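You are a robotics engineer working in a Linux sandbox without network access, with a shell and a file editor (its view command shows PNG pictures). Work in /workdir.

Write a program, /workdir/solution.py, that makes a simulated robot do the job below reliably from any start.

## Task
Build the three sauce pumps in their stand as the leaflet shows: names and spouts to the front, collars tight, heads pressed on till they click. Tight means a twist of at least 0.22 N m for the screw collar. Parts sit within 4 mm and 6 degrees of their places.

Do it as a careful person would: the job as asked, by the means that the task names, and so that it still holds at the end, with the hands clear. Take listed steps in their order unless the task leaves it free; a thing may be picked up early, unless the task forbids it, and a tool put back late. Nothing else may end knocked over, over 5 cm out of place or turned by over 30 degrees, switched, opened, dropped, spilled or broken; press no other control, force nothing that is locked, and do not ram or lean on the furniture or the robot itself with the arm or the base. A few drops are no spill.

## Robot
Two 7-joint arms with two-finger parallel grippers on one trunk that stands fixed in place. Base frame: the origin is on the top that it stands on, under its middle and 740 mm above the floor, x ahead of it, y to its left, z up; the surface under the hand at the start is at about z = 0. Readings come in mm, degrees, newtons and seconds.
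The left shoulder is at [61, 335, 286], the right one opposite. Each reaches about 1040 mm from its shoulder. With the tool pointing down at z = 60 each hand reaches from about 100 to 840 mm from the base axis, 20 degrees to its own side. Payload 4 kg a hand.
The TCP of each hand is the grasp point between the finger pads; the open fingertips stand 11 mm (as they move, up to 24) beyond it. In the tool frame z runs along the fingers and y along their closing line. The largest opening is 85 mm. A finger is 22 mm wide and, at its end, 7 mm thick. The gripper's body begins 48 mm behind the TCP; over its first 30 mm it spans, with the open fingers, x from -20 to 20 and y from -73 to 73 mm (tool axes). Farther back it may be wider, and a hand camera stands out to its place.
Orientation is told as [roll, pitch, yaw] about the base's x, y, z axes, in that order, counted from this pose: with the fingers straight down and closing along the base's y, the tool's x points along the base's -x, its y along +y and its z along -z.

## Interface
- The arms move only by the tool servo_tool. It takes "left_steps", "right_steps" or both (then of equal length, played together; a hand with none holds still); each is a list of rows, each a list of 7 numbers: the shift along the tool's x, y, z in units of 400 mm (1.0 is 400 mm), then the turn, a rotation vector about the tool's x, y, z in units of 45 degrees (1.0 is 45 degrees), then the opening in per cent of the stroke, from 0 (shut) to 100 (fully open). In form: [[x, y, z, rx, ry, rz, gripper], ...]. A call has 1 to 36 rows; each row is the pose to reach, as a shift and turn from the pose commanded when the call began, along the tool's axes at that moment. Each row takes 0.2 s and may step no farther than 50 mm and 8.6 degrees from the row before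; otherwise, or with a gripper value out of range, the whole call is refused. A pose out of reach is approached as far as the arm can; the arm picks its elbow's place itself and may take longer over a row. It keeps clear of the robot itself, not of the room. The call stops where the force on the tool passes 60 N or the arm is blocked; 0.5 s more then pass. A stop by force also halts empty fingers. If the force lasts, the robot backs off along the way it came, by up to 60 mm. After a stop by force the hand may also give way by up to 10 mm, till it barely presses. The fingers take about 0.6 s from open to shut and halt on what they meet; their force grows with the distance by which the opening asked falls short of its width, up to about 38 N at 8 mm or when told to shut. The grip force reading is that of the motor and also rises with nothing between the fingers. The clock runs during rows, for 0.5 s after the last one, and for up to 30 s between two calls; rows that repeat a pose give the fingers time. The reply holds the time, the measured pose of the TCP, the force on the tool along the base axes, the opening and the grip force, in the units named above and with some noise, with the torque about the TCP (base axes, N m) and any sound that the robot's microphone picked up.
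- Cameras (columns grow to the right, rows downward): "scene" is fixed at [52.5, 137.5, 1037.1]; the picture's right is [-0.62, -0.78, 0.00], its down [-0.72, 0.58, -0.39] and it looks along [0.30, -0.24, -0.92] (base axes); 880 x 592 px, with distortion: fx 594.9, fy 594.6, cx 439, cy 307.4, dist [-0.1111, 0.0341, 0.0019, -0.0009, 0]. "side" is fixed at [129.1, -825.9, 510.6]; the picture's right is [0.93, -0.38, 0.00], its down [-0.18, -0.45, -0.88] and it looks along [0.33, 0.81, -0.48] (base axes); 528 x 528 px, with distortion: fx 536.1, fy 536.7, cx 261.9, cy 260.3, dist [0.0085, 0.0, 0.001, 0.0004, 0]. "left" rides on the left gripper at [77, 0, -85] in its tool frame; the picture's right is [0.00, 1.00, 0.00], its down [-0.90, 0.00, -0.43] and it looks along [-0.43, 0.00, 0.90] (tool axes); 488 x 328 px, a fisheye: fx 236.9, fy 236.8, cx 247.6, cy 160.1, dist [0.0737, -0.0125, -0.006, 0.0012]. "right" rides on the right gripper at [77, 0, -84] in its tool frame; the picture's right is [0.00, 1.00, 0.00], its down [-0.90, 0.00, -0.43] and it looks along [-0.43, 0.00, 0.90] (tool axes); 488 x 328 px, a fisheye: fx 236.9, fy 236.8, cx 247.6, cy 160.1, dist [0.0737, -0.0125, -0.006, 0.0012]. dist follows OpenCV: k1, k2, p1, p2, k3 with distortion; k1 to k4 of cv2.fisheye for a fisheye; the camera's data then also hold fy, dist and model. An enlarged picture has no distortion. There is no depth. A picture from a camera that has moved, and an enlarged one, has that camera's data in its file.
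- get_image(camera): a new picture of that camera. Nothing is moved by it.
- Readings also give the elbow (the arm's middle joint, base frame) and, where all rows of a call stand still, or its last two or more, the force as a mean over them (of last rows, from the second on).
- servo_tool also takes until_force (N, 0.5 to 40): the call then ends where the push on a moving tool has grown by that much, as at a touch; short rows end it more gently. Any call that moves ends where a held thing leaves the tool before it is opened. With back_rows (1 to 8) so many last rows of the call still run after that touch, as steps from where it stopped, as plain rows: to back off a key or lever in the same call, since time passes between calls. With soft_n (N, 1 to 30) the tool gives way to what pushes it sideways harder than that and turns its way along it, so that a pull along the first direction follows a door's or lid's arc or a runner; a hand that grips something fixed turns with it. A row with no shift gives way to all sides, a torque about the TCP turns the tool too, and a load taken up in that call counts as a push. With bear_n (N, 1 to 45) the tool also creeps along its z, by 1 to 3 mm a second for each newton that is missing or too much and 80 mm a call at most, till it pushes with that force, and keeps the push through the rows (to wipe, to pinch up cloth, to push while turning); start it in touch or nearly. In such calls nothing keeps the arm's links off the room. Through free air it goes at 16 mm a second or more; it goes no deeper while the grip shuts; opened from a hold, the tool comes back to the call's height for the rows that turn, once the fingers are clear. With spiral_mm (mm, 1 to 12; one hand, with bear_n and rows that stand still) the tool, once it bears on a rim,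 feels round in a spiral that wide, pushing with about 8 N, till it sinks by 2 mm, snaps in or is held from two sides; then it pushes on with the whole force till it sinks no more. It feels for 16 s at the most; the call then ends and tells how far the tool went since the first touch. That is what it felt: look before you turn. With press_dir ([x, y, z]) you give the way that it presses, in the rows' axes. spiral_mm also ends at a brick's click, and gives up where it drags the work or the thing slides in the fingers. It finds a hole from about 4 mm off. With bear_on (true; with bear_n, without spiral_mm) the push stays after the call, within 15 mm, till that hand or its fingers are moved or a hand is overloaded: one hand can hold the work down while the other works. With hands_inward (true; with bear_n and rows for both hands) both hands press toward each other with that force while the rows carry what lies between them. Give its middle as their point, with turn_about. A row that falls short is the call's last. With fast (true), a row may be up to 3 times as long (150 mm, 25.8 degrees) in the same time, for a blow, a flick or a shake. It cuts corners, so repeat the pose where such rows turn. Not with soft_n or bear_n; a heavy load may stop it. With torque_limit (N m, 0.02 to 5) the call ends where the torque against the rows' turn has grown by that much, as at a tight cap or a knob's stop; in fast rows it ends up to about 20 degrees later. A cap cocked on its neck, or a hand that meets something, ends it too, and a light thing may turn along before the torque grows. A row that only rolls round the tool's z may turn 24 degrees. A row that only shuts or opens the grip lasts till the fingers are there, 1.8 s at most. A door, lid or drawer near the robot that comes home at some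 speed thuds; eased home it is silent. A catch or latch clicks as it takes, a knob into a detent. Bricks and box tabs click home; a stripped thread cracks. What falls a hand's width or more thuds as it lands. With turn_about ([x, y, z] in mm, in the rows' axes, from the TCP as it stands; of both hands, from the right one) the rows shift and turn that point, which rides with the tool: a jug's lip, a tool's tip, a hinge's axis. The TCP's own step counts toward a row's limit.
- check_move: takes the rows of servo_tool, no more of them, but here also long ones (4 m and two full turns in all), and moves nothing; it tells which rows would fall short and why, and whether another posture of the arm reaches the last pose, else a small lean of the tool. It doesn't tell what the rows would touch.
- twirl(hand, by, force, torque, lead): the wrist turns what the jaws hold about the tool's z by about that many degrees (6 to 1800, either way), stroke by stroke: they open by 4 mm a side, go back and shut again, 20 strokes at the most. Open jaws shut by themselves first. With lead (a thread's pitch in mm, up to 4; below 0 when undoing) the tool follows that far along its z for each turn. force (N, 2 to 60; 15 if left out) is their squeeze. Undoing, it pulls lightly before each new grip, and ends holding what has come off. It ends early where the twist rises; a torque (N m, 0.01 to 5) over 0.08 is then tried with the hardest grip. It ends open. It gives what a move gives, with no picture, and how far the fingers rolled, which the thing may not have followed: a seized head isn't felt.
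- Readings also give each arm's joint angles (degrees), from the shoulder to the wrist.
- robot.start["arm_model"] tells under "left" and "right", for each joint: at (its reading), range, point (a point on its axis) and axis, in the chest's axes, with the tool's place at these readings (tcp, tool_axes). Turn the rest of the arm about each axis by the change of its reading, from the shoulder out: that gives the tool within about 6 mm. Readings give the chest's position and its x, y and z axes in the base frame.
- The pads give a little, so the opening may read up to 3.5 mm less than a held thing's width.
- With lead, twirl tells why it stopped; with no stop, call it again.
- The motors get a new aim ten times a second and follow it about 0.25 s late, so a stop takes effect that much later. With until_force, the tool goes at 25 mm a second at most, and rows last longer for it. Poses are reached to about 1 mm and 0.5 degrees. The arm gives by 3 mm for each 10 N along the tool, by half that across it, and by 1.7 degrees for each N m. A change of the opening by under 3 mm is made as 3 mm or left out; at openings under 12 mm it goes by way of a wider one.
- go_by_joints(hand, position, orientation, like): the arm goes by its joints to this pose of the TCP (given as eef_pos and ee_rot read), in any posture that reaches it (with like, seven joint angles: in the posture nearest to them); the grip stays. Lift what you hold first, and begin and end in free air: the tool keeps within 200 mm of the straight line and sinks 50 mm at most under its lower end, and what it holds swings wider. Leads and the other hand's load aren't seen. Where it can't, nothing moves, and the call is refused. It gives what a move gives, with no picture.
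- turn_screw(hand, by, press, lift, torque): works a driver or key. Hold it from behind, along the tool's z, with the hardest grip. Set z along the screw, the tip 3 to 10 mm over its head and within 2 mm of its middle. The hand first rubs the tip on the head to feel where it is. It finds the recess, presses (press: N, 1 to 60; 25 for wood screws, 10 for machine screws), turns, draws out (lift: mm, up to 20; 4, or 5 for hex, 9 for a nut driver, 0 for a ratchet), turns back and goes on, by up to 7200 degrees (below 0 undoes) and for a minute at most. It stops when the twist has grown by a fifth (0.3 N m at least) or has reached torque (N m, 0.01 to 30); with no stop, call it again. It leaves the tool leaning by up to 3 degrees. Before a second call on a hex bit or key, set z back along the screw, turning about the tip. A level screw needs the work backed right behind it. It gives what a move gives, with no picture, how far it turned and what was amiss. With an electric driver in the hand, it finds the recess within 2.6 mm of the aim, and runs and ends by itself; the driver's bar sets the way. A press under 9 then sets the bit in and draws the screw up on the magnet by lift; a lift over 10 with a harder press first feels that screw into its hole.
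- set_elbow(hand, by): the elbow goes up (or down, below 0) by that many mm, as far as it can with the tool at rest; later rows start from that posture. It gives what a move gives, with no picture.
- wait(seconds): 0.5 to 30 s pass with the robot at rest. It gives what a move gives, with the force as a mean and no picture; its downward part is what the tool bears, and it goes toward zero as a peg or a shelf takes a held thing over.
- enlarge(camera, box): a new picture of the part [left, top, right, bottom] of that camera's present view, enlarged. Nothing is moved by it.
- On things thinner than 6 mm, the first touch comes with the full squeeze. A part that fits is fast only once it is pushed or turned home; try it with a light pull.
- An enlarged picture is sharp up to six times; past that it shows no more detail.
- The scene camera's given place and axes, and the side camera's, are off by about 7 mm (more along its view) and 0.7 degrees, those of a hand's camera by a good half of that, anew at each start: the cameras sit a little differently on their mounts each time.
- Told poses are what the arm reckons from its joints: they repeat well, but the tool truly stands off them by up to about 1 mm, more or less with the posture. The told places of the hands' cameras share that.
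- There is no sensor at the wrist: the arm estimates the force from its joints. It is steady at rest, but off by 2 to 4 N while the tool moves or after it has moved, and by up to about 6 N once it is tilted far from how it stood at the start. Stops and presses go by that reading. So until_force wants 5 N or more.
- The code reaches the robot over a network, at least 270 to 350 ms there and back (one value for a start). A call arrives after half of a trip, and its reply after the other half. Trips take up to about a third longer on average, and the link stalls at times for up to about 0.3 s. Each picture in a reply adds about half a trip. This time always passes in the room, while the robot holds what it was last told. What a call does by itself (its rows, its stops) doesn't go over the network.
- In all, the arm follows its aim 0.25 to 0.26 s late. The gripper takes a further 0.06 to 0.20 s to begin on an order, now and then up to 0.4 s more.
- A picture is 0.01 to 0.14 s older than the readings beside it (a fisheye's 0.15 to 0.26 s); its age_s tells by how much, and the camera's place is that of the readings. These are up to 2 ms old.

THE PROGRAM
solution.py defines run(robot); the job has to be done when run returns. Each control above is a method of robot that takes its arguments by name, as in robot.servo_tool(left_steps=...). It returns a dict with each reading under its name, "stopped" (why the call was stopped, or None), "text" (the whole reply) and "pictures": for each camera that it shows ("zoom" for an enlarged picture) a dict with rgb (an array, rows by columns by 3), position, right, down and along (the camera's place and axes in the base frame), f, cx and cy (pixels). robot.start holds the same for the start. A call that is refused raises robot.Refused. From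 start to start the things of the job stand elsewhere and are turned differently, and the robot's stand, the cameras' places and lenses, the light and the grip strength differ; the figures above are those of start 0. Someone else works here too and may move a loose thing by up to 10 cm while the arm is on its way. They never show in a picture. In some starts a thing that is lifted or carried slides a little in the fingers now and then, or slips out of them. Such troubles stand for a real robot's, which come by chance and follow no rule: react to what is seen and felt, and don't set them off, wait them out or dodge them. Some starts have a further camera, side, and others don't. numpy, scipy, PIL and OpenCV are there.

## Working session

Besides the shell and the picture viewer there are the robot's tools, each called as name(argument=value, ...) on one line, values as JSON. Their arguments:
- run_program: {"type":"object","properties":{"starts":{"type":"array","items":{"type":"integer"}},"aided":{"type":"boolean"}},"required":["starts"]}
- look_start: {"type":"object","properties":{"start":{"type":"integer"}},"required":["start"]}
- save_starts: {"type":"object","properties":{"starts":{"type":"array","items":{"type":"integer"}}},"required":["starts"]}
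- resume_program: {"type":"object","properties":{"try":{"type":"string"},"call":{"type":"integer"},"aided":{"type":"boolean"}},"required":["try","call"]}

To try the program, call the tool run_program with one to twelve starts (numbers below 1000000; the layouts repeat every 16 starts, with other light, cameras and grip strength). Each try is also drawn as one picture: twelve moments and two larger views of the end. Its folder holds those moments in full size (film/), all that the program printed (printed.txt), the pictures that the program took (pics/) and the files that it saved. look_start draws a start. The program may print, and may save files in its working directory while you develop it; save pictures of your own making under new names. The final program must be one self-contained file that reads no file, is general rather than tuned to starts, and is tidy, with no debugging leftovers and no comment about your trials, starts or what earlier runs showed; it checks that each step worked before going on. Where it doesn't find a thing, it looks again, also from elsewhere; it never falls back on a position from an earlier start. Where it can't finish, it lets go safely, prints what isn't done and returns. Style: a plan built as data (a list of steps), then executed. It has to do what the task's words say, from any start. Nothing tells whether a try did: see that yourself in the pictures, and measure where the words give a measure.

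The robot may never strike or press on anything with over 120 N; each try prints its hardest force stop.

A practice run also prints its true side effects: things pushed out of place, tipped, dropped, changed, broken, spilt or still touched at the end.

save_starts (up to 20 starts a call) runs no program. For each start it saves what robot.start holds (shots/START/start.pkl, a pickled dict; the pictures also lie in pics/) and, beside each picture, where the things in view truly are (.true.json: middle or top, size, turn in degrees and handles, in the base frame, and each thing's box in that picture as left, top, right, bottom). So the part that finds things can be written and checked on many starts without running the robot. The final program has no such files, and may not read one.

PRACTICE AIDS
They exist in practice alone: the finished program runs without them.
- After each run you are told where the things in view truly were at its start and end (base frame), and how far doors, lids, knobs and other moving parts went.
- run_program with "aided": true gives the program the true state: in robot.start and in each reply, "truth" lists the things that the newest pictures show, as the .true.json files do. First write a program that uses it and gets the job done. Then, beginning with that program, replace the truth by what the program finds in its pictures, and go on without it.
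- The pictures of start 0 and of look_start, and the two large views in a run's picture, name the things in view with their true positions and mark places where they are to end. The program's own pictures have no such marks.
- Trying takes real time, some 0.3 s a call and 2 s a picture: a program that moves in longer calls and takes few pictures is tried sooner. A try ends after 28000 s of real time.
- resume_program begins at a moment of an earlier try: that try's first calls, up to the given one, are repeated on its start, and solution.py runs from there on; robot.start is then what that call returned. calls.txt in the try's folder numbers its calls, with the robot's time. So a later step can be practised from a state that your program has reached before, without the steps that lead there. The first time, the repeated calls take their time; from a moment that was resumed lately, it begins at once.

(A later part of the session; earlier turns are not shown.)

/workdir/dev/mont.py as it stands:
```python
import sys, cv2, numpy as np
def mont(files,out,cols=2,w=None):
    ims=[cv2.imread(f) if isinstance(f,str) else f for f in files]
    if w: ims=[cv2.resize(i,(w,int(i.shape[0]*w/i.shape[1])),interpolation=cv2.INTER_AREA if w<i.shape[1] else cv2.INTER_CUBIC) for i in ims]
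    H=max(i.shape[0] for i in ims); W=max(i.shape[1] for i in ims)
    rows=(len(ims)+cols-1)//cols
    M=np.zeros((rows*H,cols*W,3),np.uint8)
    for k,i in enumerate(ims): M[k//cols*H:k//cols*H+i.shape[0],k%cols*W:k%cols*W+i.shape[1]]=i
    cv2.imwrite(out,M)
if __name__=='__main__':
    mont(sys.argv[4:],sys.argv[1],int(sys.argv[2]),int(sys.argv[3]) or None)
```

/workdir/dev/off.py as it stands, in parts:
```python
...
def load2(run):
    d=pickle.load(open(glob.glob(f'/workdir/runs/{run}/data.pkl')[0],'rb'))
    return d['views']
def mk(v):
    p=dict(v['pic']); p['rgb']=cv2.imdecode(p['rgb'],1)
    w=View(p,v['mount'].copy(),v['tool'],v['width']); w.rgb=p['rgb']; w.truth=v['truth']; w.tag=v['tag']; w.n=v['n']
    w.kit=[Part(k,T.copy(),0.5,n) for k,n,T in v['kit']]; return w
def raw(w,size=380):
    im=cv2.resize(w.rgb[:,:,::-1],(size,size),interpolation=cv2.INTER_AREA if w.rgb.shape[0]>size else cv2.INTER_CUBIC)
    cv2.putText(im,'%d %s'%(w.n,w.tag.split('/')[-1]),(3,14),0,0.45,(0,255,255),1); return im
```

run_program(starts=[100,101,102,103,104,105,106,107], aided=false)

```text
start 100: the program ran to its end; ended at 1401 s after 645 calls; force stops 0; side effects: none; picture: runs/022_start100/film.png
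truly, at the start (base frame, mm): pump stand middle [380.0, -45.0, 13.0], turned -97.0 degrees; steak crock middle [437.0, 248.0, 39.0], turned 113.0 degrees; pump barrel middle [148.0, -401.0, 45.0], turned 137.0 degrees; pump plunger middle [284.0, -328.0, 30.0], turned -86.0 degrees; chili crock middle [122.0, -71.0, 39.0], turned -173.0 degrees; pump barrel middle [438.0, -429.0, 47.0], turned 10.0 degrees; pump plunger middle [350.0, -323.0, 30.0], turned -86.0 degrees; mustard crock middle [552.0, 278.0, 39.0], turned 170.0 degrees; pump barrel middle [233.0, -387.0, 45.0], turned 71.0 degrees; pump plunger middle [416.0, -318.0, 30.0], turned -86.0 degrees; drip pan middle [222.0, -53.0, 9.0], turned -100.0 degrees; screw collar middle [412.0, 163.0, 9.0], turned -107.0 degrees; pump head middle [186.0, -220.0, 11.0], turned -81.0 degrees; screw collar middle [115.0, 47.0, 9.0], turned -165.0 degrees; pump head middle [295.0, -259.0, 11.0], turned -94.0 degrees; screw collar middle [297.0, 202.0, 9.0], turned -122.0 degrees
truly, at the end (base frame, mm): pump stand middle [380.0, -45.0, 13.0], turned -97.0 degrees; steak crock middle [418.0, 39.0, 47.0], turned -96.0 degrees; pump barrel middle [395.0, -136.0, 63.0], turned 70.0 degrees; pump plunger middle [395.0, -136.0, 113.0], turned -53.0 degrees; chili crock middle [406.0, -48.0, 47.0], turned -97.0 degrees; pump barrel middle [407.0, -48.0, 63.0], turned -44.0 degrees; pump plunger middle [406.0, -48.0, 113.0], turned 36.0 degrees; mustard crock middle [396.0, -136.0, 47.0], turned -97.0 degrees; pump barrel middle [417.0, 39.0, 63.0], turned 20.0 degrees; pump plunger middle [417.0, 39.0, 113.0], turned 45.0 degrees; drip pan middle [341.0, -40.0, 15.0], turned -97.0 degrees; screw collar middle [418.0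, 39.0, 84.0], turned 178.0 degrees; pump head middle [371.0, -132.0, 141.0], turned -97.0 degrees; screw collar middle [396.0, -136.0, 84.0], turned 13.0 degrees; pump head middle [383.0, -45.0, 141.0], turned -98.0 degrees; screw collar middle [406.0, -48.0, 84.0], turned 146.0 degrees
chili crock: its name can't be made out where it stood
chili barrel: it lies otherwise than it seemed
steak head: it sits 3 mm aside, 1 mm high and 8 degrees off
All three pumps are built.

start 101: the program ran to its end; ended at 1535 s after 612 calls; force stops 0; side effects: none; picture: runs/022_start101/film.png
truly, at the start (base frame, mm): pump stand middle [448.0, 25.0, 13.0], turned -87.0 degrees; steak crock middle [235.0, 305.0, 39.0], turned 170.0 degrees; pump barrel middle [642.0, -322.0, 45.0], turned 108.0 degrees; pump plunger middle [336.0, -158.0, 30.0], turned -91.0 degrees; chili crock middle [492.0, 307.0, 39.0], turned 67.0 degrees; pump barrel middle [308.0, 26.0, 45.0], turned 59.0 degrees; pump plunger middle [402.0, -159.0, 30.0], turned -91.0 degrees; mustard crock middle [665.0, 267.0, 39.0], turned -140.0 degrees; pump barrel middle [528.0, -286.0, 45.0], turned -122.0 degrees; pump plunger middle [468.0, -160.0, 30.0], turned -91.0 degrees; drip pan middle [150.0, -4.0, 9.0], turned 88.0 degrees; screw collar middle [400.0, 338.0, 9.0], turned -69.0 degrees; pump head middle [219.0, -229.0, 11.0], turned -47.0 degrees; screw collar middle [260.0, 176.0, 9.0], turned -65.0 degrees; pump head middle [316.0, -88.0, 11.0], turned -62.0 degrees; screw collar middle [429.0, 227.0, 9.0], turned -91.0 degrees
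truly, at the end (base frame, mm): pump stand middle [448.0, 25.0, 13.0], turned -87.0 degrees; steak crock middle [469.0, 114.0, 47.0], turned -87.0 degrees; pump barrel middle [479.0, -62.0, 63.0], turned -127.0 degrees; pump plunger middle [479.0, -62.0, 114.0], turned -42.0 degrees; chili crock middle [474.0, 27.0, 47.0], turned -86.0 degrees; pump barrel middle [469.0, 114.0, 63.0], turned 112.0 degrees; pump plunger middle [474.0, 27.0, 114.0], turned -43.0 degrees; mustard crock middle [478.0, -61.0, 47.0], turned -86.0 degrees; pump barrel middle [474.0, 28.0, 63.0], turned -59.0 degrees; pump plunger middle [470.0, 114.0, 113.0], turned -27.0 degrees; drip pan middle [150.0, -4.0, 9.0], turned 88.0 degrees; screw collar middle [478.0, -61.0, 84.0], turned 158.0 degrees; pump head middle [219.0, -229.0, 11.0], turned -47.0 degrees; screw collar middle [474.0, 27.0, 84.0], turned -70.0 degrees; pump head middle [447.0, 113.0, 144.0], turned -88.0 degrees; screw collar middle [469.0, 114.0, 84.0], turned 82.0 degrees
mustard crock: the left arm finds no clear way
mustard crock: it is not where it was
mustard barrel: it slipped from the fingers
mustard collar: it slipped from the fingers
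steak head: it sits 0 mm aside, 1 mm high and 6 degrees off
steak head: it sits 0 mm aside, 1 mm high and 6 degrees off
steak head: it sits 0 mm aside, 1 mm high and 6 degrees off
steak head: it sits 0 mm aside, 1 mm high and 6 degrees off
steak head: it sits 0 mm aside, 1 mm high and 6 degrees off
steak head: it sits 0 mm aside, 1 mm high and 6 degrees off
steak head: it sits 0 mm aside, 1 mm high and 6 degrees off
steak head: it sits 0 mm aside, 1 mm high and 6 degrees off
Not done: steak head, chili head, mustard head, drip pan

start 102: the program ran to its end; ended at 1414 s after 608 calls; force stops 0; side effects: none; picture: runs/022_start102/film.png
truly, at the start (base frame, mm): pump stand middle [448.0, 30.0, 13.0], turned -92.0 degrees; steak crock middle [491.0, 289.0, 39.0], turned -29.0 degrees; pump barrel middle [287.0, -300.0, 45.0], turned -29.0 degrees; pump plunger middle [390.0, -270.0, 30.0], turned -92.0 degrees; chili crock middle [151.0, 79.0, 39.0], turned 88.0 degrees; pump barrel middle [669.0, -284.0, 45.0], turned -138.0 degrees; pump plunger middle [456.0, -273.0, 30.0], turned -92.0 degrees; mustard crock middle [194.0, 314.0, 39.0], turned 122.0 degrees; pump barrel middle [169.0, -363.0, 45.0], turned -33.0 degrees; pump plunger middle [522.0, -275.0, 30.0], turned -92.0 degrees; drip pan middle [268.0, 26.0, 9.0], turned -69.0 degrees; screw collar middle [378.0, 300.0, 9.0], turned -83.0 degrees; pump head middle [244.0, -169.0, 11.0], turned -100.0 degrees; screw collar middle [404.0, 214.0, 9.0], turned -78.0 degrees; pump head middle [380.0, -151.0, 11.0], turned -99.0 degrees; screw collar middle [293.0, 234.0, 9.0], turned -92.0 degrees
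truly, at the end (base frame, mm): pump stand middle [448.0, 30.0, 13.0], turned -92.0 degrees; steak crock middle [476.0, 118.0, 47.0], turned -92.0 degrees; pump barrel middle [476.0, 118.0, 63.0], turned 119.0 degrees; pump plunger middle [474.0, 30.0, 113.0], turned 43.0 degrees; chili crock middle [474.0, 30.0, 47.0], turned -91.0 degrees; pump barrel middle [474.0, 30.0, 63.0], turned -68.0 degrees; pump plunger middle [476.0, 119.0, 113.0], turned 44.0 degrees; mustard crock middle [471.0, -58.0, 47.0], turned -91.0 degrees; pump barrel middle [471.0, -58.0, 63.0], turned 162.0 degrees; pump plunger middle [471.0, -58.0, 113.0], turned -122.0 degrees; drip pan middle [409.0, 32.0, 15.0], turned -91.0 degrees; screw collar middle [471.0, -58.0, 84.0], turned 33.0 degrees; pump head middle [447.0, -58.0, 141.0], turned -91.0 degrees; screw collar middle [476.0, 118.0, 84.0], turned -158.0 degrees; pump head middle [452.0, 119.0, 141.0], turned -92.0 degrees; screw collar middle [474.0, 30.0, 84.0], turned -58.0 degrees
All three pumps are built.

start 103: the program ran to its end; ended at 1433 s after 631 calls; force stops 0; side effects: none; picture: runs/022_start103/film.png
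truly, at the start (base frame, mm): pump stand middle [376.0, -459.0, 13.0], turned -89.0 degrees; steak crock middle [466.0, -113.0, 39.0], turned 70.0 degrees; pump barrel middle [137.0, -446.0, 45.0], turned 2.0 degrees; pump plunger middle [289.0, -733.0, 30.0], turned -92.0 degrees; chili crock middle [333.0, -274.0, 39.0], turned -79.0 degrees; pump barrel middle [198.0, -773.0, 45.0], turned 55.0 degrees; pump plunger middle [355.0, -735.0, 30.0], turned -92.0 degrees; mustard crock middle [427.0, -250.0, 39.0], turned -54.0 degrees; pump barrel middle [519.0, -807.0, 45.0], turned -27.0 degrees; pump plunger middle [421.0, -737.0, 30.0], turned -92.0 degrees; drip pan middle [231.0, -481.0, 9.0], turned -87.0 degrees; screw collar middle [332.0, -139.0, 9.0], turned -102.0 degrees; pump head middle [221.0, -660.0, 11.0], turned -107.0 degrees; screw collar middle [226.0, -243.0, 9.0], turned -96.0 degrees; pump head middle [328.0, -639.0, 11.0], turned -73.0 degrees; screw collar middle [141.0, -228.0, 9.0], turned -66.0 degrees
truly, at the end (base frame, mm): pump stand middle [376.0, -459.0, 13.0], turned -89.0 degrees; steak crock middle [400.0, -370.0, 47.0], turned -87.0 degrees; pump barrel middle [399.0, -371.0, 63.0], turned 76.0 degrees; pump plunger middle [404.0, -546.0, 113.0], turned -29.0 degrees; chili crock middle [402.0, -458.0, 47.0], turned -88.0 degrees; pump barrel middle [403.0, -458.0, 63.0], turned -4.0 degrees; pump plunger middle [399.0, -371.0, 113.0], turned -13.0 degrees; mustard crock middle [404.0, -546.0, 47.0], turned -88.0 degrees; pump barrel middle [404.0, -547.0, 63.0], turned -114.0 degrees; pump plunger middle [402.0, -458.0, 113.0], turned -1.0 degrees; drip pan middle [337.0, -461.0, 15.0], turned -89.0 degrees; screw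 collar middle [402.0, -458.0, 84.0], turned 116.0 degrees; pump head middle [380.0, -547.0, 141.0], turned -89.0 degrees; screw collar middle [400.0, -370.0, 84.0], turned 45.0 degrees; pump head middle [375.0, -372.0, 141.0], turned -89.0 degrees; screw collar middle [404.0, -546.0, 84.0], turned 15.0 degrees
drip pan: it slipped from the fingers
All three pumps are built.

start 104: the program ran to its end; ended at 1578 s after 695 calls; force stops 0; side effects: none; picture: runs/022_start104/film.png
truly, at the start (base frame, mm): pump stand middle [415.0, -525.0, 13.0], turned -90.0 degrees; steak crock middle [542.0, -153.0, 39.0], turned 96.0 degrees; pump barrel middle [265.0, -864.0, 45.0], turned 64.0 degrees; pump plunger middle [396.0, -793.0, 30.0], turned -89.0 degrees; chili crock middle [157.0, -394.0, 39.0], turned -80.0 degrees; pump barrel middle [209.0, -708.0, 45.0], turned 63.0 degrees; pump plunger middle [462.0, -792.0, 30.0], turned -89.0 degrees; mustard crock middle [469.0, -321.0, 39.0], turned -53.0 degrees; pump barrel middle [330.0, -905.0, 45.0], turned 14.0 degrees; pump plunger middle [528.0, -791.0, 30.0], turned -89.0 degrees; drip pan middle [208.0, -546.0, 9.0], turned -134.0 degrees; screw collar middle [338.0, -292.0, 9.0], turned -180.0 degrees; pump head middle [323.0, -758.0, 11.0], turned -1.0 degrees; screw collar middle [304.0, -369.0, 9.0], turned 86.0 degrees; pump head middle [407.0, -712.0, 11.0], turned 62.0 degrees; screw collar middle [337.0, -189.0, 9.0], turned 63.0 degrees
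truly, at the end (base frame, mm): pump stand middle [415.0, -525.0, 13.0], turned -90.0 degrees; steak crock middle [442.0, -437.0, 47.0], turned -89.0 degrees; pump barrel middle [442.0, -525.0, 63.0], turned -8.0 degrees; pump plunger middle [442.0, -436.0, 113.0], turned -15.0 degrees; chili crock middle [442.0, -525.0, 47.0], turned -90.0 degrees; pump barrel middle [441.0, -436.0, 63.0], turned 41.0 degrees; pump plunger middle [442.0, -525.0, 113.0], turned -31.0 degrees; mustard crock middle [441.0, -613.0, 47.0], turned -89.0 degrees; pump barrel middle [440.0, -612.0, 63.0], turned 165.0 degrees; pump plunger middle [440.0, -612.0, 113.0], turned 163.0 degrees; drip pan middle [375.0, -524.0, 15.0], turned 90.0 degrees; screw collar middle [442.0, -525.0, 84.0], turned -55.0 degrees; pump head middle [416.0, -612.0, 141.0], turned -91.0 degrees; screw collar middle [442.0, -437.0, 84.0], turned -73.0 degrees; pump head middle [418.0, -436.0, 141.0], turned -91.0 degrees; screw collar middle [441.0, -613.0, 84.0], turned -99.0 degrees
chili crock: its name can't be made out where it stood
chili crock: it slipped from the fingers
chili crock: it slipped from the fingers
All three pumps are built.

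start 105: the program ran to its end; ended at 1381 s after 615 calls; force stops 0; side effects: none; picture: runs/022_start105/film.png
truly, at the start (base frame, mm): pump stand middle [456.0, -471.0, 13.0], turned -90.0 degrees; steak crock middle [567.0, -68.0, 39.0], turned -115.0 degrees; pump barrel middle [127.0, -656.0, 45.0], turned -28.0 degrees; pump plunger middle [322.0, -701.0, 30.0], turned -92.0 degrees; chili crock middle [450.0, -243.0, 39.0], turned -86.0 degrees; pump barrel middle [600.0, -758.0, 45.0], turned 24.0 degrees; pump plunger middle [388.0, -704.0, 30.0], turned -92.0 degrees; mustard crock middle [563.0, -179.0, 39.0], turned -156.0 degrees; pump barrel middle [519.0, -749.0, 45.0], turned -159.0 degrees; pump plunger middle [454.0, -706.0, 30.0], turned -92.0 degrees; drip pan middle [216.0, -473.0, 9.0], turned 32.0 degrees; screw collar middle [384.0, -106.0, 9.0], turned -117.0 degrees; pump head middle [237.0, -651.0, 11.0], turned -115.0 degrees; screw collar middle [334.0, -277.0, 9.0], turned 108.0 degrees; pump head middle [373.0, -640.0, 11.0], turned -94.0 degrees; screw collar middle [191.0, -242.0, 9.0], turned -102.0 degrees
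truly, at the end (base frame, mm): pump stand middle [456.0, -471.0, 13.0], turned -90.0 degrees; steak crock middle [482.0, -383.0, 47.0], turned -90.0 degrees; pump barrel middle [482.0, -560.0, 63.0], turned -87.0 degrees; pump plunger middle [482.0, -560.0, 113.0], turned -31.0 degrees; chili crock middle [481.0, -472.0, 47.0], turned -89.0 degrees; pump barrel middle [482.0, -472.0, 63.0], turned -81.0 degrees; pump plunger middle [482.0, -472.0, 113.0], turned -15.0 degrees; mustard crock middle [482.0, -560.0, 47.0], turned -89.0 degrees; pump barrel middle [482.0, -383.0, 63.0], turned 131.0 degrees; pump plunger middle [481.0, -383.0, 114.0], turned 0.0 degrees; drip pan middle [415.0, -472.0, 15.0], turned 90.0 degrees; screw collar middle [482.0, -560.0, 84.0], turned 37.0 degrees; pump head middle [458.0, -560.0, 142.0], turned -91.0 degrees; screw collar middle [482.0, -383.0, 84.0], turned -97.0 degrees; pump head middle [458.0, -472.0, 141.0], turned -90.0 degrees; screw collar middle [481.0, -472.0, 84.0], turned -22.0 degrees
All three pumps are built.

start 106: the program ran to its end; ended at 1413 s after 583 calls; force stops 0; side effects: none; picture: runs/022_start106/film.png
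truly, at the start (base frame, mm): pump stand middle [395.0, -400.0, 13.0], turned -94.0 degrees; steak crock middle [484.0, -87.0, 39.0], turned -54.0 degrees; pump barrel middle [244.0, -490.0, 45.0], turned -66.0 degrees; pump plunger middle [339.0, -689.0, 30.0], turned -86.0 degrees; chili crock middle [386.0, -201.0, 39.0], turned -69.0 degrees; pump barrel middle [346.0, -805.0, 45.0], turned 72.0 degrees; pump plunger middle [405.0, -684.0, 30.0], turned -86.0 degrees; mustard crock middle [355.0, -30.0, 39.0], turned -166.0 degrees; pump barrel middle [606.0, -728.0, 45.0], turned -90.0 degrees; pump plunger middle [471.0, -679.0, 30.0], turned -86.0 degrees; drip pan middle [172.0, -403.0, 9.0], turned 93.0 degrees; screw collar middle [387.0, -119.0, 9.0], turned -72.0 degrees; pump head middle [245.0, -585.0, 11.0], turned 27.0 degrees; screw collar middle [255.0, -233.0, 9.0], turned 27.0 degrees; pump head middle [328.0, -593.0, 11.0], turned -73.0 degrees; screw collar middle [156.0, -136.0, 9.0], turned -56.0 degrees
truly, at the end (base frame, mm): pump stand middle [395.0, -400.0, 13.0], turned -94.0 degrees; steak crock middle [428.0, -314.0, 47.0], turned -93.0 degrees; pump barrel middle [428.0, -315.0, 63.0], turned -34.0 degrees; pump plunger middle [415.0, -491.0, 113.0], turned -19.0 degrees; chili crock middle [421.0, -402.0, 47.0], turned -93.0 degrees; pump barrel middle [414.0, -491.0, 63.0], turned -22.0 degrees; pump plunger middle [428.0, -315.0, 113.0], turned -4.0 degrees; mustard crock middle [414.0, -490.0, 47.0], turned -93.0 degrees; pump barrel middle [421.0, -403.0, 63.0], turned 56.0 degrees; pump plunger middle [421.0, -403.0, 113.0], turned -15.0 degrees; drip pan middle [172.0, -403.0, 9.0], turned 93.0 degrees; screw collar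 middle [421.0, -402.0, 84.0], turned -175.0 degrees; pump head middle [245.0, -585.0, 11.0], turned 27.0 degrees; screw collar middle [428.0, -314.0, 84.0], turned -121.0 degrees; pump head middle [404.0, -313.0, 141.0], turned -93.0 degrees; screw collar middle [414.0, -490.0, 84.0], turned 33.0 degrees
steak collar: the fingers did not close on it
steak collar: it is not where it was
chili head: it sits 0 mm aside, 1 mm high and 7 degrees off
chili head: it sits 0 mm aside, 1 mm high and 7 degrees off
chili head: it sits 0 mm aside, 1 mm high and 7 degrees off
chili head: it sits 0 mm aside, 1 mm high and 7 degrees off
chili head: it sits 0 mm aside, 1 mm high and 7 degrees off
chili head: it sits 0 mm aside, 1 mm high and 7 degrees off
chili head: it sits 0 mm aside, 1 mm high and 7 degrees off
chili head: it sits 0 mm aside, 1 mm high and 6 degrees off
Not done: chili head, mustard head, drip pan

start 107: the program ran to its end; ended at 1403 s after 609 calls; force stops 0; side effects: none; picture: runs/022_start107/film.png
truly, at the start (base frame, mm): pump stand middle [418.0, -26.0, 13.0], turned -88.0 degrees; steak crock middle [242.0, 370.0, 39.0], turned 150.0 degrees; pump barrel middle [278.0, -286.0, 45.0], turned -161.0 degrees; pump plunger middle [345.0, -291.0, 30.0], turned -88.0 degrees; chili crock middle [376.0, 191.0, 39.0], turned -114.0 degrees; pump barrel middle [620.0, -363.0, 45.0], turned -63.0 degrees; pump plunger middle [411.0, -288.0, 30.0], turned -88.0 degrees; mustard crock middle [478.0, 168.0, 39.0], turned 83.0 degrees; pump barrel middle [601.0, -277.0, 45.0], turned -66.0 degrees; pump plunger middle [477.0, -285.0, 30.0], turned -88.0 degrees; drip pan middle [172.0, -50.0, 9.0], turned -62.0 degrees; screw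 collar middle [432.0, 293.0, 9.0], turned -38.0 degrees; pump head middle [273.0, -202.0, 11.0], turned -85.0 degrees; screw collar middle [188.0, 126.0, 9.0], turned -66.0 degrees; pump head middle [399.0, -211.0, 11.0], turned -96.0 degrees; screw collar middle [258.0, 266.0, 9.0], turned -75.0 degrees
truly, at the end (base frame, mm): pump stand middle [418.0, -26.0, 13.0], turned -88.0 degrees; steak crock middle [441.0, 63.0, 47.0], turned -87.0 degrees; pump barrel middle [441.0, 63.0, 63.0], turned 141.0 degrees; pump plunger middle [447.0, -113.0, 113.0], turned -133.0 degrees; chili crock middle [444.0, -26.0, 47.0], turned -87.0 degrees; pump barrel middle [447.0, -113.0, 63.0], turned -152.0 degrees; pump plunger middle [441.0, 63.0, 113.0], turned -133.0 degrees; mustard crock middle [447.0, -113.0, 47.0], turned -87.0 degrees; pump barrel middle [444.0, -25.0, 63.0], turned 78.0 degrees; pump plunger middle [445.0, -25.0, 113.0], turned -135.0 degrees; drip pan middle [379.0, -29.0, 15.0], turned 92.0 degrees; screw collar middle [444.0, -26.0, 84.0], turned 131.0 degrees; pump head middle [423.0, -114.0, 141.0], turned -88.0 degrees; screw collar middle [441.0, 63.0, 84.0], turned -163.0 degrees; pump head middle [417.0, 62.0, 141.0], turned -89.0 degrees; screw collar middle [447.0, -113.0, 84.0], turned 173.0 degrees
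All three pumps are built.
```

```bash
cd /workdir; awk '/STEP steak head/,0' runs/022_start101/log.txt | head -75 | cut -c1-210
```

```text
==== STEP steak head real 2291
  way left cost 12 lean 0 turn -15
   #538 l pick/peek servo 10  t 1426 [278.3 -90.6  87.4] [   0.     0.2 -166.7] F [-0.1 -1.2 -1.7] w 42.4 q [ 73  38  16  99 -14  45 -64] 
   #539 picture 157 f 873
  refit pick 1 True head [336.4 -76.5   0. ] yaw -152.0 lean 0.0 sc 0.81
   #540 l pick servo 3  t 1429 [336.3 -76.6  71. ] [  -0.4   -0.3 -167.2] F [-1.1 -0.7 -0.9] w 42.4 q [ 65  41  15  95 -14  46 -57] 
   #541 picture 158 f 1028
  refit pick 2 True head [336.3 -76.5   0. ] yaw -152.0 lean 0.0 sc 0.77
   #542 l pick/align servo 4 {'until_force': 8} t 1432 [336.5 -76.7  52.3] [   0.4    0.  -167.2] F [ 0.1 -1.1 -1.6] w 42.4 q [ 65  42  14  97 -14  42 -56] 
   #543 l pick/align servo 1 {'until_force': 8} t 1433 [335.4 -77.   49. ] [  -0.1    0.3 -166.7] F [-0.3 -1.4 -1.3] w 42.4 q [ 65  43  15  97 -14  42 -57] 
   #544 l pick/align servo 1 {'until_force': 8} t 1434 [337.1 -76.1  47.1] [   0.    -0.1 -167. ] F [-0.5 -0.2 -0.3] w 42.4 q [ 64  43  14  97 -15  42 -56] 
   #545 l pick/align servo 1 {'until_force': 8} t 1435 [336.8 -76.9  44.9] [   0.    -0.1 -167. ] F [-1.4 -1.1 -1. ] w 42.4 q [ 64  43  14  97 -15  42 -56] 
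   #546 l pick/align servo 1 {'until_force': 8} t 1436 [335.7 -76.5  43.2] [   0.    -0.1 -167. ] F [-1.3 -0.5 -0.1] w 42.4 q [ 64  44  14  97 -15  41 -56] 
   #547 l pick/lower servo 6 {'until_force': 7} t 1438 [336.3 -75.9  27. ] [   0.    -0.1 -167. ] F [ 0.4 -0.3 -1.3] w 42.4 q [ 64  45  13  97 -15  39 -56] 
  -> -0.008771254956897678
   #548 l pick servo 1  t 1440 [336.6 -75.9  27. ] [   0.3    0.3 -167. ] F [-0.3 -0.3 -0.5] w 25.6 q [ 64  45  14  98 -15  39 -56] 
   #549 l set_in/peek servo 19  t 1445 [411.4 126.2 186.2] [ -0.1  -0.1 167.6] F [-0.4 -1.5 -1.4] w 25.6 q [ 36  21   8 105  -3  55 -14] 
   #550 picture 159 f 1282
  refit set_in 1 True plunger [469.7 113.7  88.1] yaw 152.6 lean 0.0 sc 0.81
   #551 l set_in servo 5  t 1448 [470.6 113.  188.2] [ -0.1  -0.1 167.6] F [ 0.  -0.5 -2.1] w 25.6 q [ 34  28  10  93  -5  60 -11] 
   #552 picture 160 f 763
  inhand False head [470.1 113.2 161.2] yaw -177.4 lean 0.1 sc 0.77
   #553 l set_in/align servo 3 {'until_force': 8} t 1452 [470.2 113.5 175.7] [ -0.1  -0.2 167.6] F [-0.1 -0.6 -1. ] w 25.6 q [ 34  28   9  95  -5  58 -11] 
   #554 l set_in/align servo 1 {'until_force': 8} t 1453 [469.8 113.2 173.2] [ -0.1   0.3 167.6] F [-0.1 -1.8 -0.7] w 25.6 q [ 34  28   9  95  -5  56 -11] 
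   #555 l set_in/align servo 1 {'until_force': 8} t 1454 [470.1 114.9 171. ] [  0.4  -0.3 167.6] F [-0.8 -1.8 -1. ] w 25.6 q [ 33  29   9  95  -6  57 -10] 
   #556 l set_in/align servo 1 {'until_force': 8} t 1455 [470.6 113.  168.9] [ -0.1   0.2 167.6] F [-0.1 -1.6 -2.6] w 25.6 q [ 34  29   9  95  -5  56 -11] 
   #557 l set_in/align servo 1 {'until_force': 8} t 1456 [469.7 113.4 166.8] [ -0.1  -0.2 167.6] F [-0.3 -0.9 -0.8] w 25.6 q [ 34  29   9  95  -5  56 -11] 
   #558 l set_in/lower servo 5 {'until_force': 7} t 1458 [470.7 113.  164.4] [  0.    0.1 167.5] F [ 0.  -1.2 -0.4] w 25.6 q [ 34  29   9  96  -5  55 -10] stopped in row 4 (left hand): the force on the tool cha
  -> 7.400000000000006
   #559 l set_in/press servo 1  t 1459 [470.7 113.2 164.2] [  0.    0.3 167.6] F [ 0.9 -1.   4.2] w 25.6 q [ 34  29   9  96  -5  55 -10] 
   #560 l set_in/press servo 1  t 1460 [470.9 113.7 163.9] [  0.1   0.3 167.5] F [-0.3 -1.5  7.5] w 25.6 q [ 34  29   9  96  -5  55 -10] 
   #561 l set_in/press servo 1  t 1461 [470.7 113.8 163.8] [  0.1   0.4 167.5] F [ 0.3 -1.  11.5] w 25.6 q [ 34  29   9  96  -5  55 -10] 
   #562 l set_in/press servo 1  t 1462 [470.6 113.7 163.8] [  0.1   0.5 167.6] F [-1.  -0.1 16.9] w 25.6 q [ 34  29   9  96  -5  55 -10] 
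   #563 l set_in/press servo 1  t 1463 [470.7 113.6 163.7] [  0.1   0.5 167.6] F [-2.   0.3 20.9] w 25.6 q [ 34  29   9  96  -5  55 -10] 
   #564 l set_in/press servo 1  t 1464 [470.5 113.7 163.7] [  0.1   0.7 167.6] F [-1.8  0.6 23.8] w 25.6 q [ 34  29   9  96  -5  54 -10] 
   #565 l set_in/press servo 2  t 1466 [469.9 114.8 163.7] [  0.    0.  167.6] F [-0.5 -1.9  0. ] w 25.6 q [ 34  29   9  96  -5  55 -10] 
  -> (np.float64(6.699999999999989), False)
   #566 l set_in/press servo 1  t 1467 [470.2 113.9 163.6] [  0.    0.1 167.5] F [-1.5 -0.6  4.7] w 25.6 q [ 34  29   9  96  -5  55 -10] 
   #567 l set_in/press servo 1  t 1468 [470.4 113.7 163.6] [  0.    0.1 167.5] F [-2.5  0.   8.7] w 25.6 q [ 34  29   9  96  -5  55 -10] 
   #568 l set_in/press servo 1  t 1469 [470.5 113.7 163.6] [  0.    0.2 167.5] F [-2.8  0.3 14.1] w 25.6 q [ 34  29   9  96  -5  55 -10] 
   #569 l set_in/press servo 1  t 1470 [470.4 113.7 163.6] [  0.1   0.4 167.5] F [-2.2  0.  16.8] w 25.6 q [ 34  29   9  96  -5  55 -10] 
   #570 l set_in/press servo 1  t 1471 [470.2 113.7 163.5] [  0.1   0.6 167.6] F [-1.6  0.  20.1] w 25.6 q [ 34  29   9  96  -5  54 -10] 
   #571 l set_in/press servo 1  t 1472 [470.4 113.8 163.5] [  0.2   0.7 167.5] F [-3.3 -0.3 25.6] w 25.6 q [ 34  29   9  97  -5  54 -10] 
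   #572 l set_in/press servo 1  t 1473 [470.4 113.9 163.2] [  0.2   0.9 167.5] F [-2.8 -0.5 28.3] w 25.6 q [ 34  29   9  97  -5  54 -10] 
   #573 l set_in/press servo 1  t 1474 [470.7 113.9 161.9] [  0.2   1.1 167.6] F [-1.3 -0.2 30.9] w 25.6 q [ 34  29   9  97  -5  53 -10] 
   #574 l set_in/press servo 1  t 1475 [470.1 114.1 156. ] [  0.2   1.2 167.6] F [-0.4 -1.7 25.4] w 25.6 q [ 34  29   9  98  -5  52 -10] 
         ['heard: snap']
   #575 l set_in/press servo 1  t 1476 [470.4 113.9 155.9] [  0.2   1.3 167.6] F [-0.9 -1.1 29.4] w 25.6 q [ 34  29   9  98  -5  52 -10] 
   #576 l set_in/press servo 1  t 1477 [470.5 113.9 155.6] [  0.3   1.5 167.6] F [-1.  -0.7 34.1] w 25.6 q [ 34  29   9  98  -5  52 -10] 
   #577 l set_in/press servo 3  t 1479 [471.  113.6 155.7] [ -0.1   0.2 167.5] F [-0.7 -0.4  2.8] w 25.6 q [ 34  30   9  96  -5  54 -10] 
  -> (np.float64(-1.4000000000000057), True)
   #578 l set_in servo 1  t 1480 [470.5 113.9 155.2] [ -0.1   0.2 167.6] F [-0.4 -1.4 -0.9] w 34.4 q [ 34  30   9  97  -5  54 -10] 
   #579 l check servo 3  t 1482 [470.4 113.1 190.7] [  0.    0.  167.6] F [-0.8 -1.3 -0.5] w 34.4 q [ 34  27   9  93  -5  60 -11] 
   #580 picture 161 f 985
   #581 l check/peek servo 3  t 1484 [410.2 126.7 211.6] [  0.    0.1 167.6] F [ 0.   0.  -2.5] w 34.4 q [ 36  19   8 103  -3  59 -14] 
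   #582 picture 162 f 850
  refit check 2 True head [470.2 113.9 131.4] yaw -177.4 lean 6.0 sc 0.76
  setback it sits 0 mm aside, 1 mm high and 6 degrees off
!! steak head: it sits 0 mm aside, 1 mm high and 6 degrees off
   #583 l check servo 3  t 1488 [470.3 113.7 189.9] [  0.   -0.1 167.6] F [-1.2 -0.7 -0.4] w 34.4 q [ 33  27   8  93  -4  60 -11] 
   #584 picture 163 f 937
   #585 l check/peek servo 3  t 1490 [410.6 126.9 212.1] [  0.    0.1 167.6] F [ 0.5 -1.5 -0.9] w 34.4 q [ 36  19   8 102  -3  59 -15] 
   #586 picture 164 f 805
  refit check 2 True head [470.  114.  131.4] yaw -177.4 lean 6.0 sc 0.74
  setback it sits 0 mm aside, 1 mm high and 6 degrees off
!! steak head: it sits 0 mm aside, 1 mm high and 6 degrees off
   #587 l check servo 3  t 1494 [470.  113.1 190. ] [  0.   -0.1 167.6] F [ 0.  -1.1  0.3] w 34.4 q [ 34  27   9  93  -5  60 -11] 
   #588 picture 165 f 936
   #589 l check/peek servo 3  t 1496 [410.9 127.  211.8] [  0.    0.1 167.6] F [-0.5 -1.2 -1.3] w 34.4 q [ 37  19   9 102  -3  59 -14] 
   #590 picture 166 f 807
  refit check 2 True head [469.9 113.9 131.4] yaw -177.4 lean 6.0 sc 0.76
  setback it sits 0 mm aside, 1 mm high and 6 degrees off
!! steak head: it sits 0 mm aside, 1 mm high and 6 degrees off
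   #591 l check servo 3  t 1500 [470.3 114.  190.4] [  0.   -0.1 167.6] F [-1.2  0.  -0.7] w 34.4 q [ 33  27   9  93  -4  60 -11] 
   #592 picture 167 f 940
```

```bash
cd /workdir; awk '/STEP chili head/,0' runs/022_start106/log.txt | head -62 | cut -c1-210
```

```text
==== STEP chili head real 2018
  way right cost 19 lean 0 turn -30
   #525 r pick/peek servo 12  t 1323 [ 407.9 -582.6   86. ] [ -0.2  -0.3 142.7] F [ 0.9 -1.4  1.8] w 34.8 q [-28  34  13 107 -11  41   9] 
   #526 picture 141 f 944
  refit pick 1 True head [ 455.8 -619.     0. ] yaw 172.7 lean 0.0 sc 0.64
   #527 r pick servo 3  t 1325 [ 456.9 -618.7   72.3] [  0.3  -0.1 142.7] F [ 0.1  0.  -0.1] w 34.8 q [-28  40  13  96 -11  45   8] 
   #528 picture 142 f 1110
  refit pick 2 True head [ 455.9 -619.1    0. ] yaw 172.6 lean 0.0 sc 0.60
   #529 r pick/align servo 5 {'until_force': 8} t 1329 [ 455.6 -619.1   52.1] [ -0.4   0.2 142.8] F [ 0.6 -1.8  3.1] w 34.8 q [-29  42  11  97 -12  42  10] 
   #530 r pick/align servo 1 {'until_force': 8} t 1330 [ 455.7 -619.2   48.6] [  0.3  -0.1 142.3] F [1.  0.5 0.9] w 34.8 q [-28  43  12  97 -12  42   9] 
   #531 r pick/lower servo 8 {'until_force': 7} t 1332 [ 456.  -618.4   27.1] [  0.3   0.  142.8] F [ 1.  -1.3  1.8] w 34.8 q [-29  45  11  98 -12  39   9] 
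  -> 0.09122874504310374
   #532 r pick servo 1  t 1334 [ 455.7 -618.7   27.6] [  0.   -0.1 142.8] F [ 1.1 -1.1  2. ] w 26.0 q [-29  45  11  97 -12  39  10] 
   #533 r set_in/peek servo 21  t 1339 [ 371.2 -368.3  185.3] [ -0.1   0.1 145.7] F [ 0.9 -1.   1.4] w 26.0 q [  2  10  11 121  -2  49 -24] 
   #534 picture 143 f 1297
  refit set_in 1 True plunger [ 420.8 -402.9   88. ] yaw 175.6 lean 0.0 sc 0.66
   #535 r set_in servo 5  t 1343 [ 420.4 -403.4  189.1] [ -0.1   0.1 145.6] F [-0.4 -0.4 -0.9] w 26.0 q [ -2  16  12 112  -4  53 -18] 
   #536 picture 144 f 833
  inhand True head [ 420.7 -403.7  159.9] yaw 179.0 lean 0.1 sc 0.60
   #537 r set_in/align servo 3 {'until_force': 8} t 1346 [ 420.4 -402.6  178.1] [  0.3  -0.3 142.4] F [ 0.1 -2.   1.5] w 26.0 q [ -2  18  12 112  -5  51 -21] 
   #538 r set_in/align servo 1 {'until_force': 8} t 1347 [ 420.4 -402.9  175.5] [ -0.1   0.2 141.9] F [ 0.2 -2.5  1.3] w 26.0 q [ -2  17  12 113  -5  50 -21] 
   #539 r set_in/lower servo 7 {'until_force': 7} t 1349 [ 421.5 -402.3  167.5] [ -0.1   0.1 142.4] F [ 1.3 -1.9  1.8] w 26.0 q [ -2  18  12 114  -5  49 -21] stopped in row 5 (right hand): the force on the tool
  -> 8.285375156633108
   #540 r set_in/press servo 1  t 1350 [ 421.2 -402.3  167.7] [ -0.2   0.3 142.4] F [ 0.8 -1.5  6. ] w 26.0 q [ -2  18  12 114  -5  48 -21] 
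   #541 r set_in/press servo 1  t 1351 [ 421.2 -402.4  167. ] [ -0.2   0.4 142.4] F [ 0.1 -1.1 10. ] w 26.0 q [ -2  18  12 114  -5  48 -21] 
   #542 r set_in/press servo 1  t 1352 [ 420.5 -402.5  166.1] [ -0.3   0.4 142.4] F [ 0.5 -0.9 11.3] w 26.0 q [ -2  18  12 114  -5  48 -20] 
   #543 r set_in/press servo 1  t 1353 [ 420.5 -402.4  164.9] [ -0.3   0.6 142.4] F [ 0.6 -1.3 16.5] w 26.0 q [ -2  18  12 114  -5  47 -21] 
   #544 r set_in/press servo 1  t 1354 [ 420.5 -402.4  163. ] [ -0.3   0.5 142.4] F [ 0.9 -0.2 16.2] w 26.0 q [ -2  18  12 114  -5  47 -20] 
   #545 r set_in/press servo 1  t 1355 [ 420.5 -402.4  161.8] [ -0.3   0.5 142.4] F [-0.4 -1.6 19.3] w 26.0 q [ -2  18  12 115  -5  47 -20] 
         ['heard: snap']
   #546 r set_in/press servo 1  t 1356 [ 420.7 -402.3  161.7] [ -0.3   0.5 142.4] F [-1.1 -1.7 24.4] w 26.0 q [ -2  18  12 114  -5  47 -20] 
   #547 r set_in/press servo 1  t 1357 [ 420.7 -402.8  161.4] [ -0.5   0.6 142.4] F [-1.5 -0.5 29.6] w 25.5 q [ -2  18  12 115  -6  47 -20] 
   #548 r set_in/press servo 2  t 1359 [ 419.6 -402.4  161.9] [  0.    0.1 142.4] F [ 1.1 -0.8  1.8] w 25.5 q [ -2  19  12 114  -5  48 -20] 
  -> (np.float64(2.185375156633114), True)
   #549 r set_in servo 1  t 1360 [ 419.7 -402.4  161.8] [  0.    0.1 142.4] F [ 1.2 -0.8  1.3] w 34.3 q [ -2  19  12 114  -5  48 -20] 
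   #550 r check servo 3  t 1362 [ 421.  -402.6  191.5] [ -0.1   0.3 145.6] F [ 0.7 -0.5  0.9] w 34.3 q [ -2  16  12 111  -4  53 -18] 
   #551 picture 145 f 1055
   #552 r check/peek servo 3  t 1364 [ 370.9 -368.7  210.9] [  0.1  -0.1 145.6] F [ 1.1 -1.5  0. ] w 34.3 q [  2   8  11 118  -2  55 -25] 
   #553 picture 146 f 910
  refit check 2 True head [ 420.9 -403.   131.1] yaw 172.4 lean 5.8 sc 0.59
  setback it sits 0 mm aside, 1 mm high and 7 degrees off
!! chili head: it sits 0 mm aside, 1 mm high and 7 degrees off
   #554 r check servo 3  t 1367 [ 420.9 -404.2  190.5] [  0.2  -0.4 145.6] F [ 0.  -0.9  1.1] w 34.3 q [ -2  16  12 111  -4  54 -18] 
   #555 picture 147 f 1103
   #556 r check/peek servo 3  t 1369 [ 370.8 -368.   211.7] [ -0.2   0.3 145.6] F [ 0.9 -1.2  1. ] w 34.3 q [  2   7  11 118  -2  54 -25] 
   #557 picture 148 f 938
  refit check 2 True head [ 421.  -402.5  131.1] yaw 172.7 lean 5.8 sc 0.57
  setback it sits 0 mm aside, 1 mm high and 7 degrees off
!! chili head: it sits 0 mm aside, 1 mm high and 7 degrees off
   #558 r check servo 3  t 1373 [ 421.4 -403.5  190.3] [ -0.1  -0.1 145.6] F [-1.   0.2  0.5] w 34.3 q [ -2  16  12 111  -4  53 -18] 
   #559 picture 149 f 1090
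   #560 r check/peek servo 3  t 1375 [ 370.6 -367.7  210.9] [ -0.1   0.1 145.6] F [ 1.6 -1.9  0.9] w 34.3 q [  2   7  11 118  -2  54 -25] 
   #561 picture 150 f 928
  refit check 2 True head [ 420.9 -402.6  131.1] yaw 172.8 lean 5.8 sc 0.55
  setback it sits 0 mm aside, 1 mm high and 7 degrees off
!! chili head: it sits 0 mm aside, 1 mm high and 7 degrees off
   #562 r check servo 3  t 1379 [ 421.5 -404.6  190.7] [  0.1  -0.2 145.6] F [ 1.6 -0.1  1.6] w 34.3 q [ -2  16  12 111  -4  53 -18] 
   #563 picture 151 f 1102
   #564 r check/peek servo 3  t 1381 [ 370.5 -367.5  211.1] [  0.    0.  145.7] F [ 1.2 -0.6 -0.1] w 34.3 q [  2   8  11 118  -2  55 -25] 
   #565 picture 152 f 936
  refit check 2 True head [ 420.8 -402.8  131.1] yaw 172.6 lean 5.8 sc 0.57
  setback it sits 0 mm aside, 1 mm high and 7 degrees off
```

```bash
cd /workdir/dev; python - <<'E'
from off import *
ims=[]
for run,idx in (('022_start101',(157,160,161,162)),('022_start106',(142,144,145,146))):
    vs=load2(run)
    ims+=[raw(mk(vs[i]),330) for i in idx]
mont(ims,'o.png',4,330)
E
cd ..; grep -h "refit check 2 .* head" runs/02[0-2]_*/log.txt | awk '{print $5,$(NF>14?12:12),$0}' | sed -E 's/.*head \[ *[-0-9.]+ +[-0-9.]+ +([-0-9.]+) *\] yaw ([-0-9.]+) lean ([0-9.]+) sc ([0-9.]+)(.*tilt ([0-9]+) z (.*))?/z\1 lean\3 sc\4 T\6 \7/' | awk '$2!="lean0.0"' | sort | uniq -c | head -50
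```

```text
      2 z130.7 lean3.5 sc0.54 T 
      1 z131.1 lean5.8 sc0.54 T 
      1 z131.1 lean5.8 sc0.55 T 
      3 z131.1 lean5.8 sc0.57 T 
      2 z131.1 lean5.8 sc0.58 T 
      1 z131.1 lean5.8 sc0.59 T 
      1 z131.4 lean6.0 sc0.72 T 
      3 z131.4 lean6.0 sc0.74 T 
      2 z131.4 lean6.0 sc0.75 T 
      2 z131.4 lean6.0 sc0.76 T 
```

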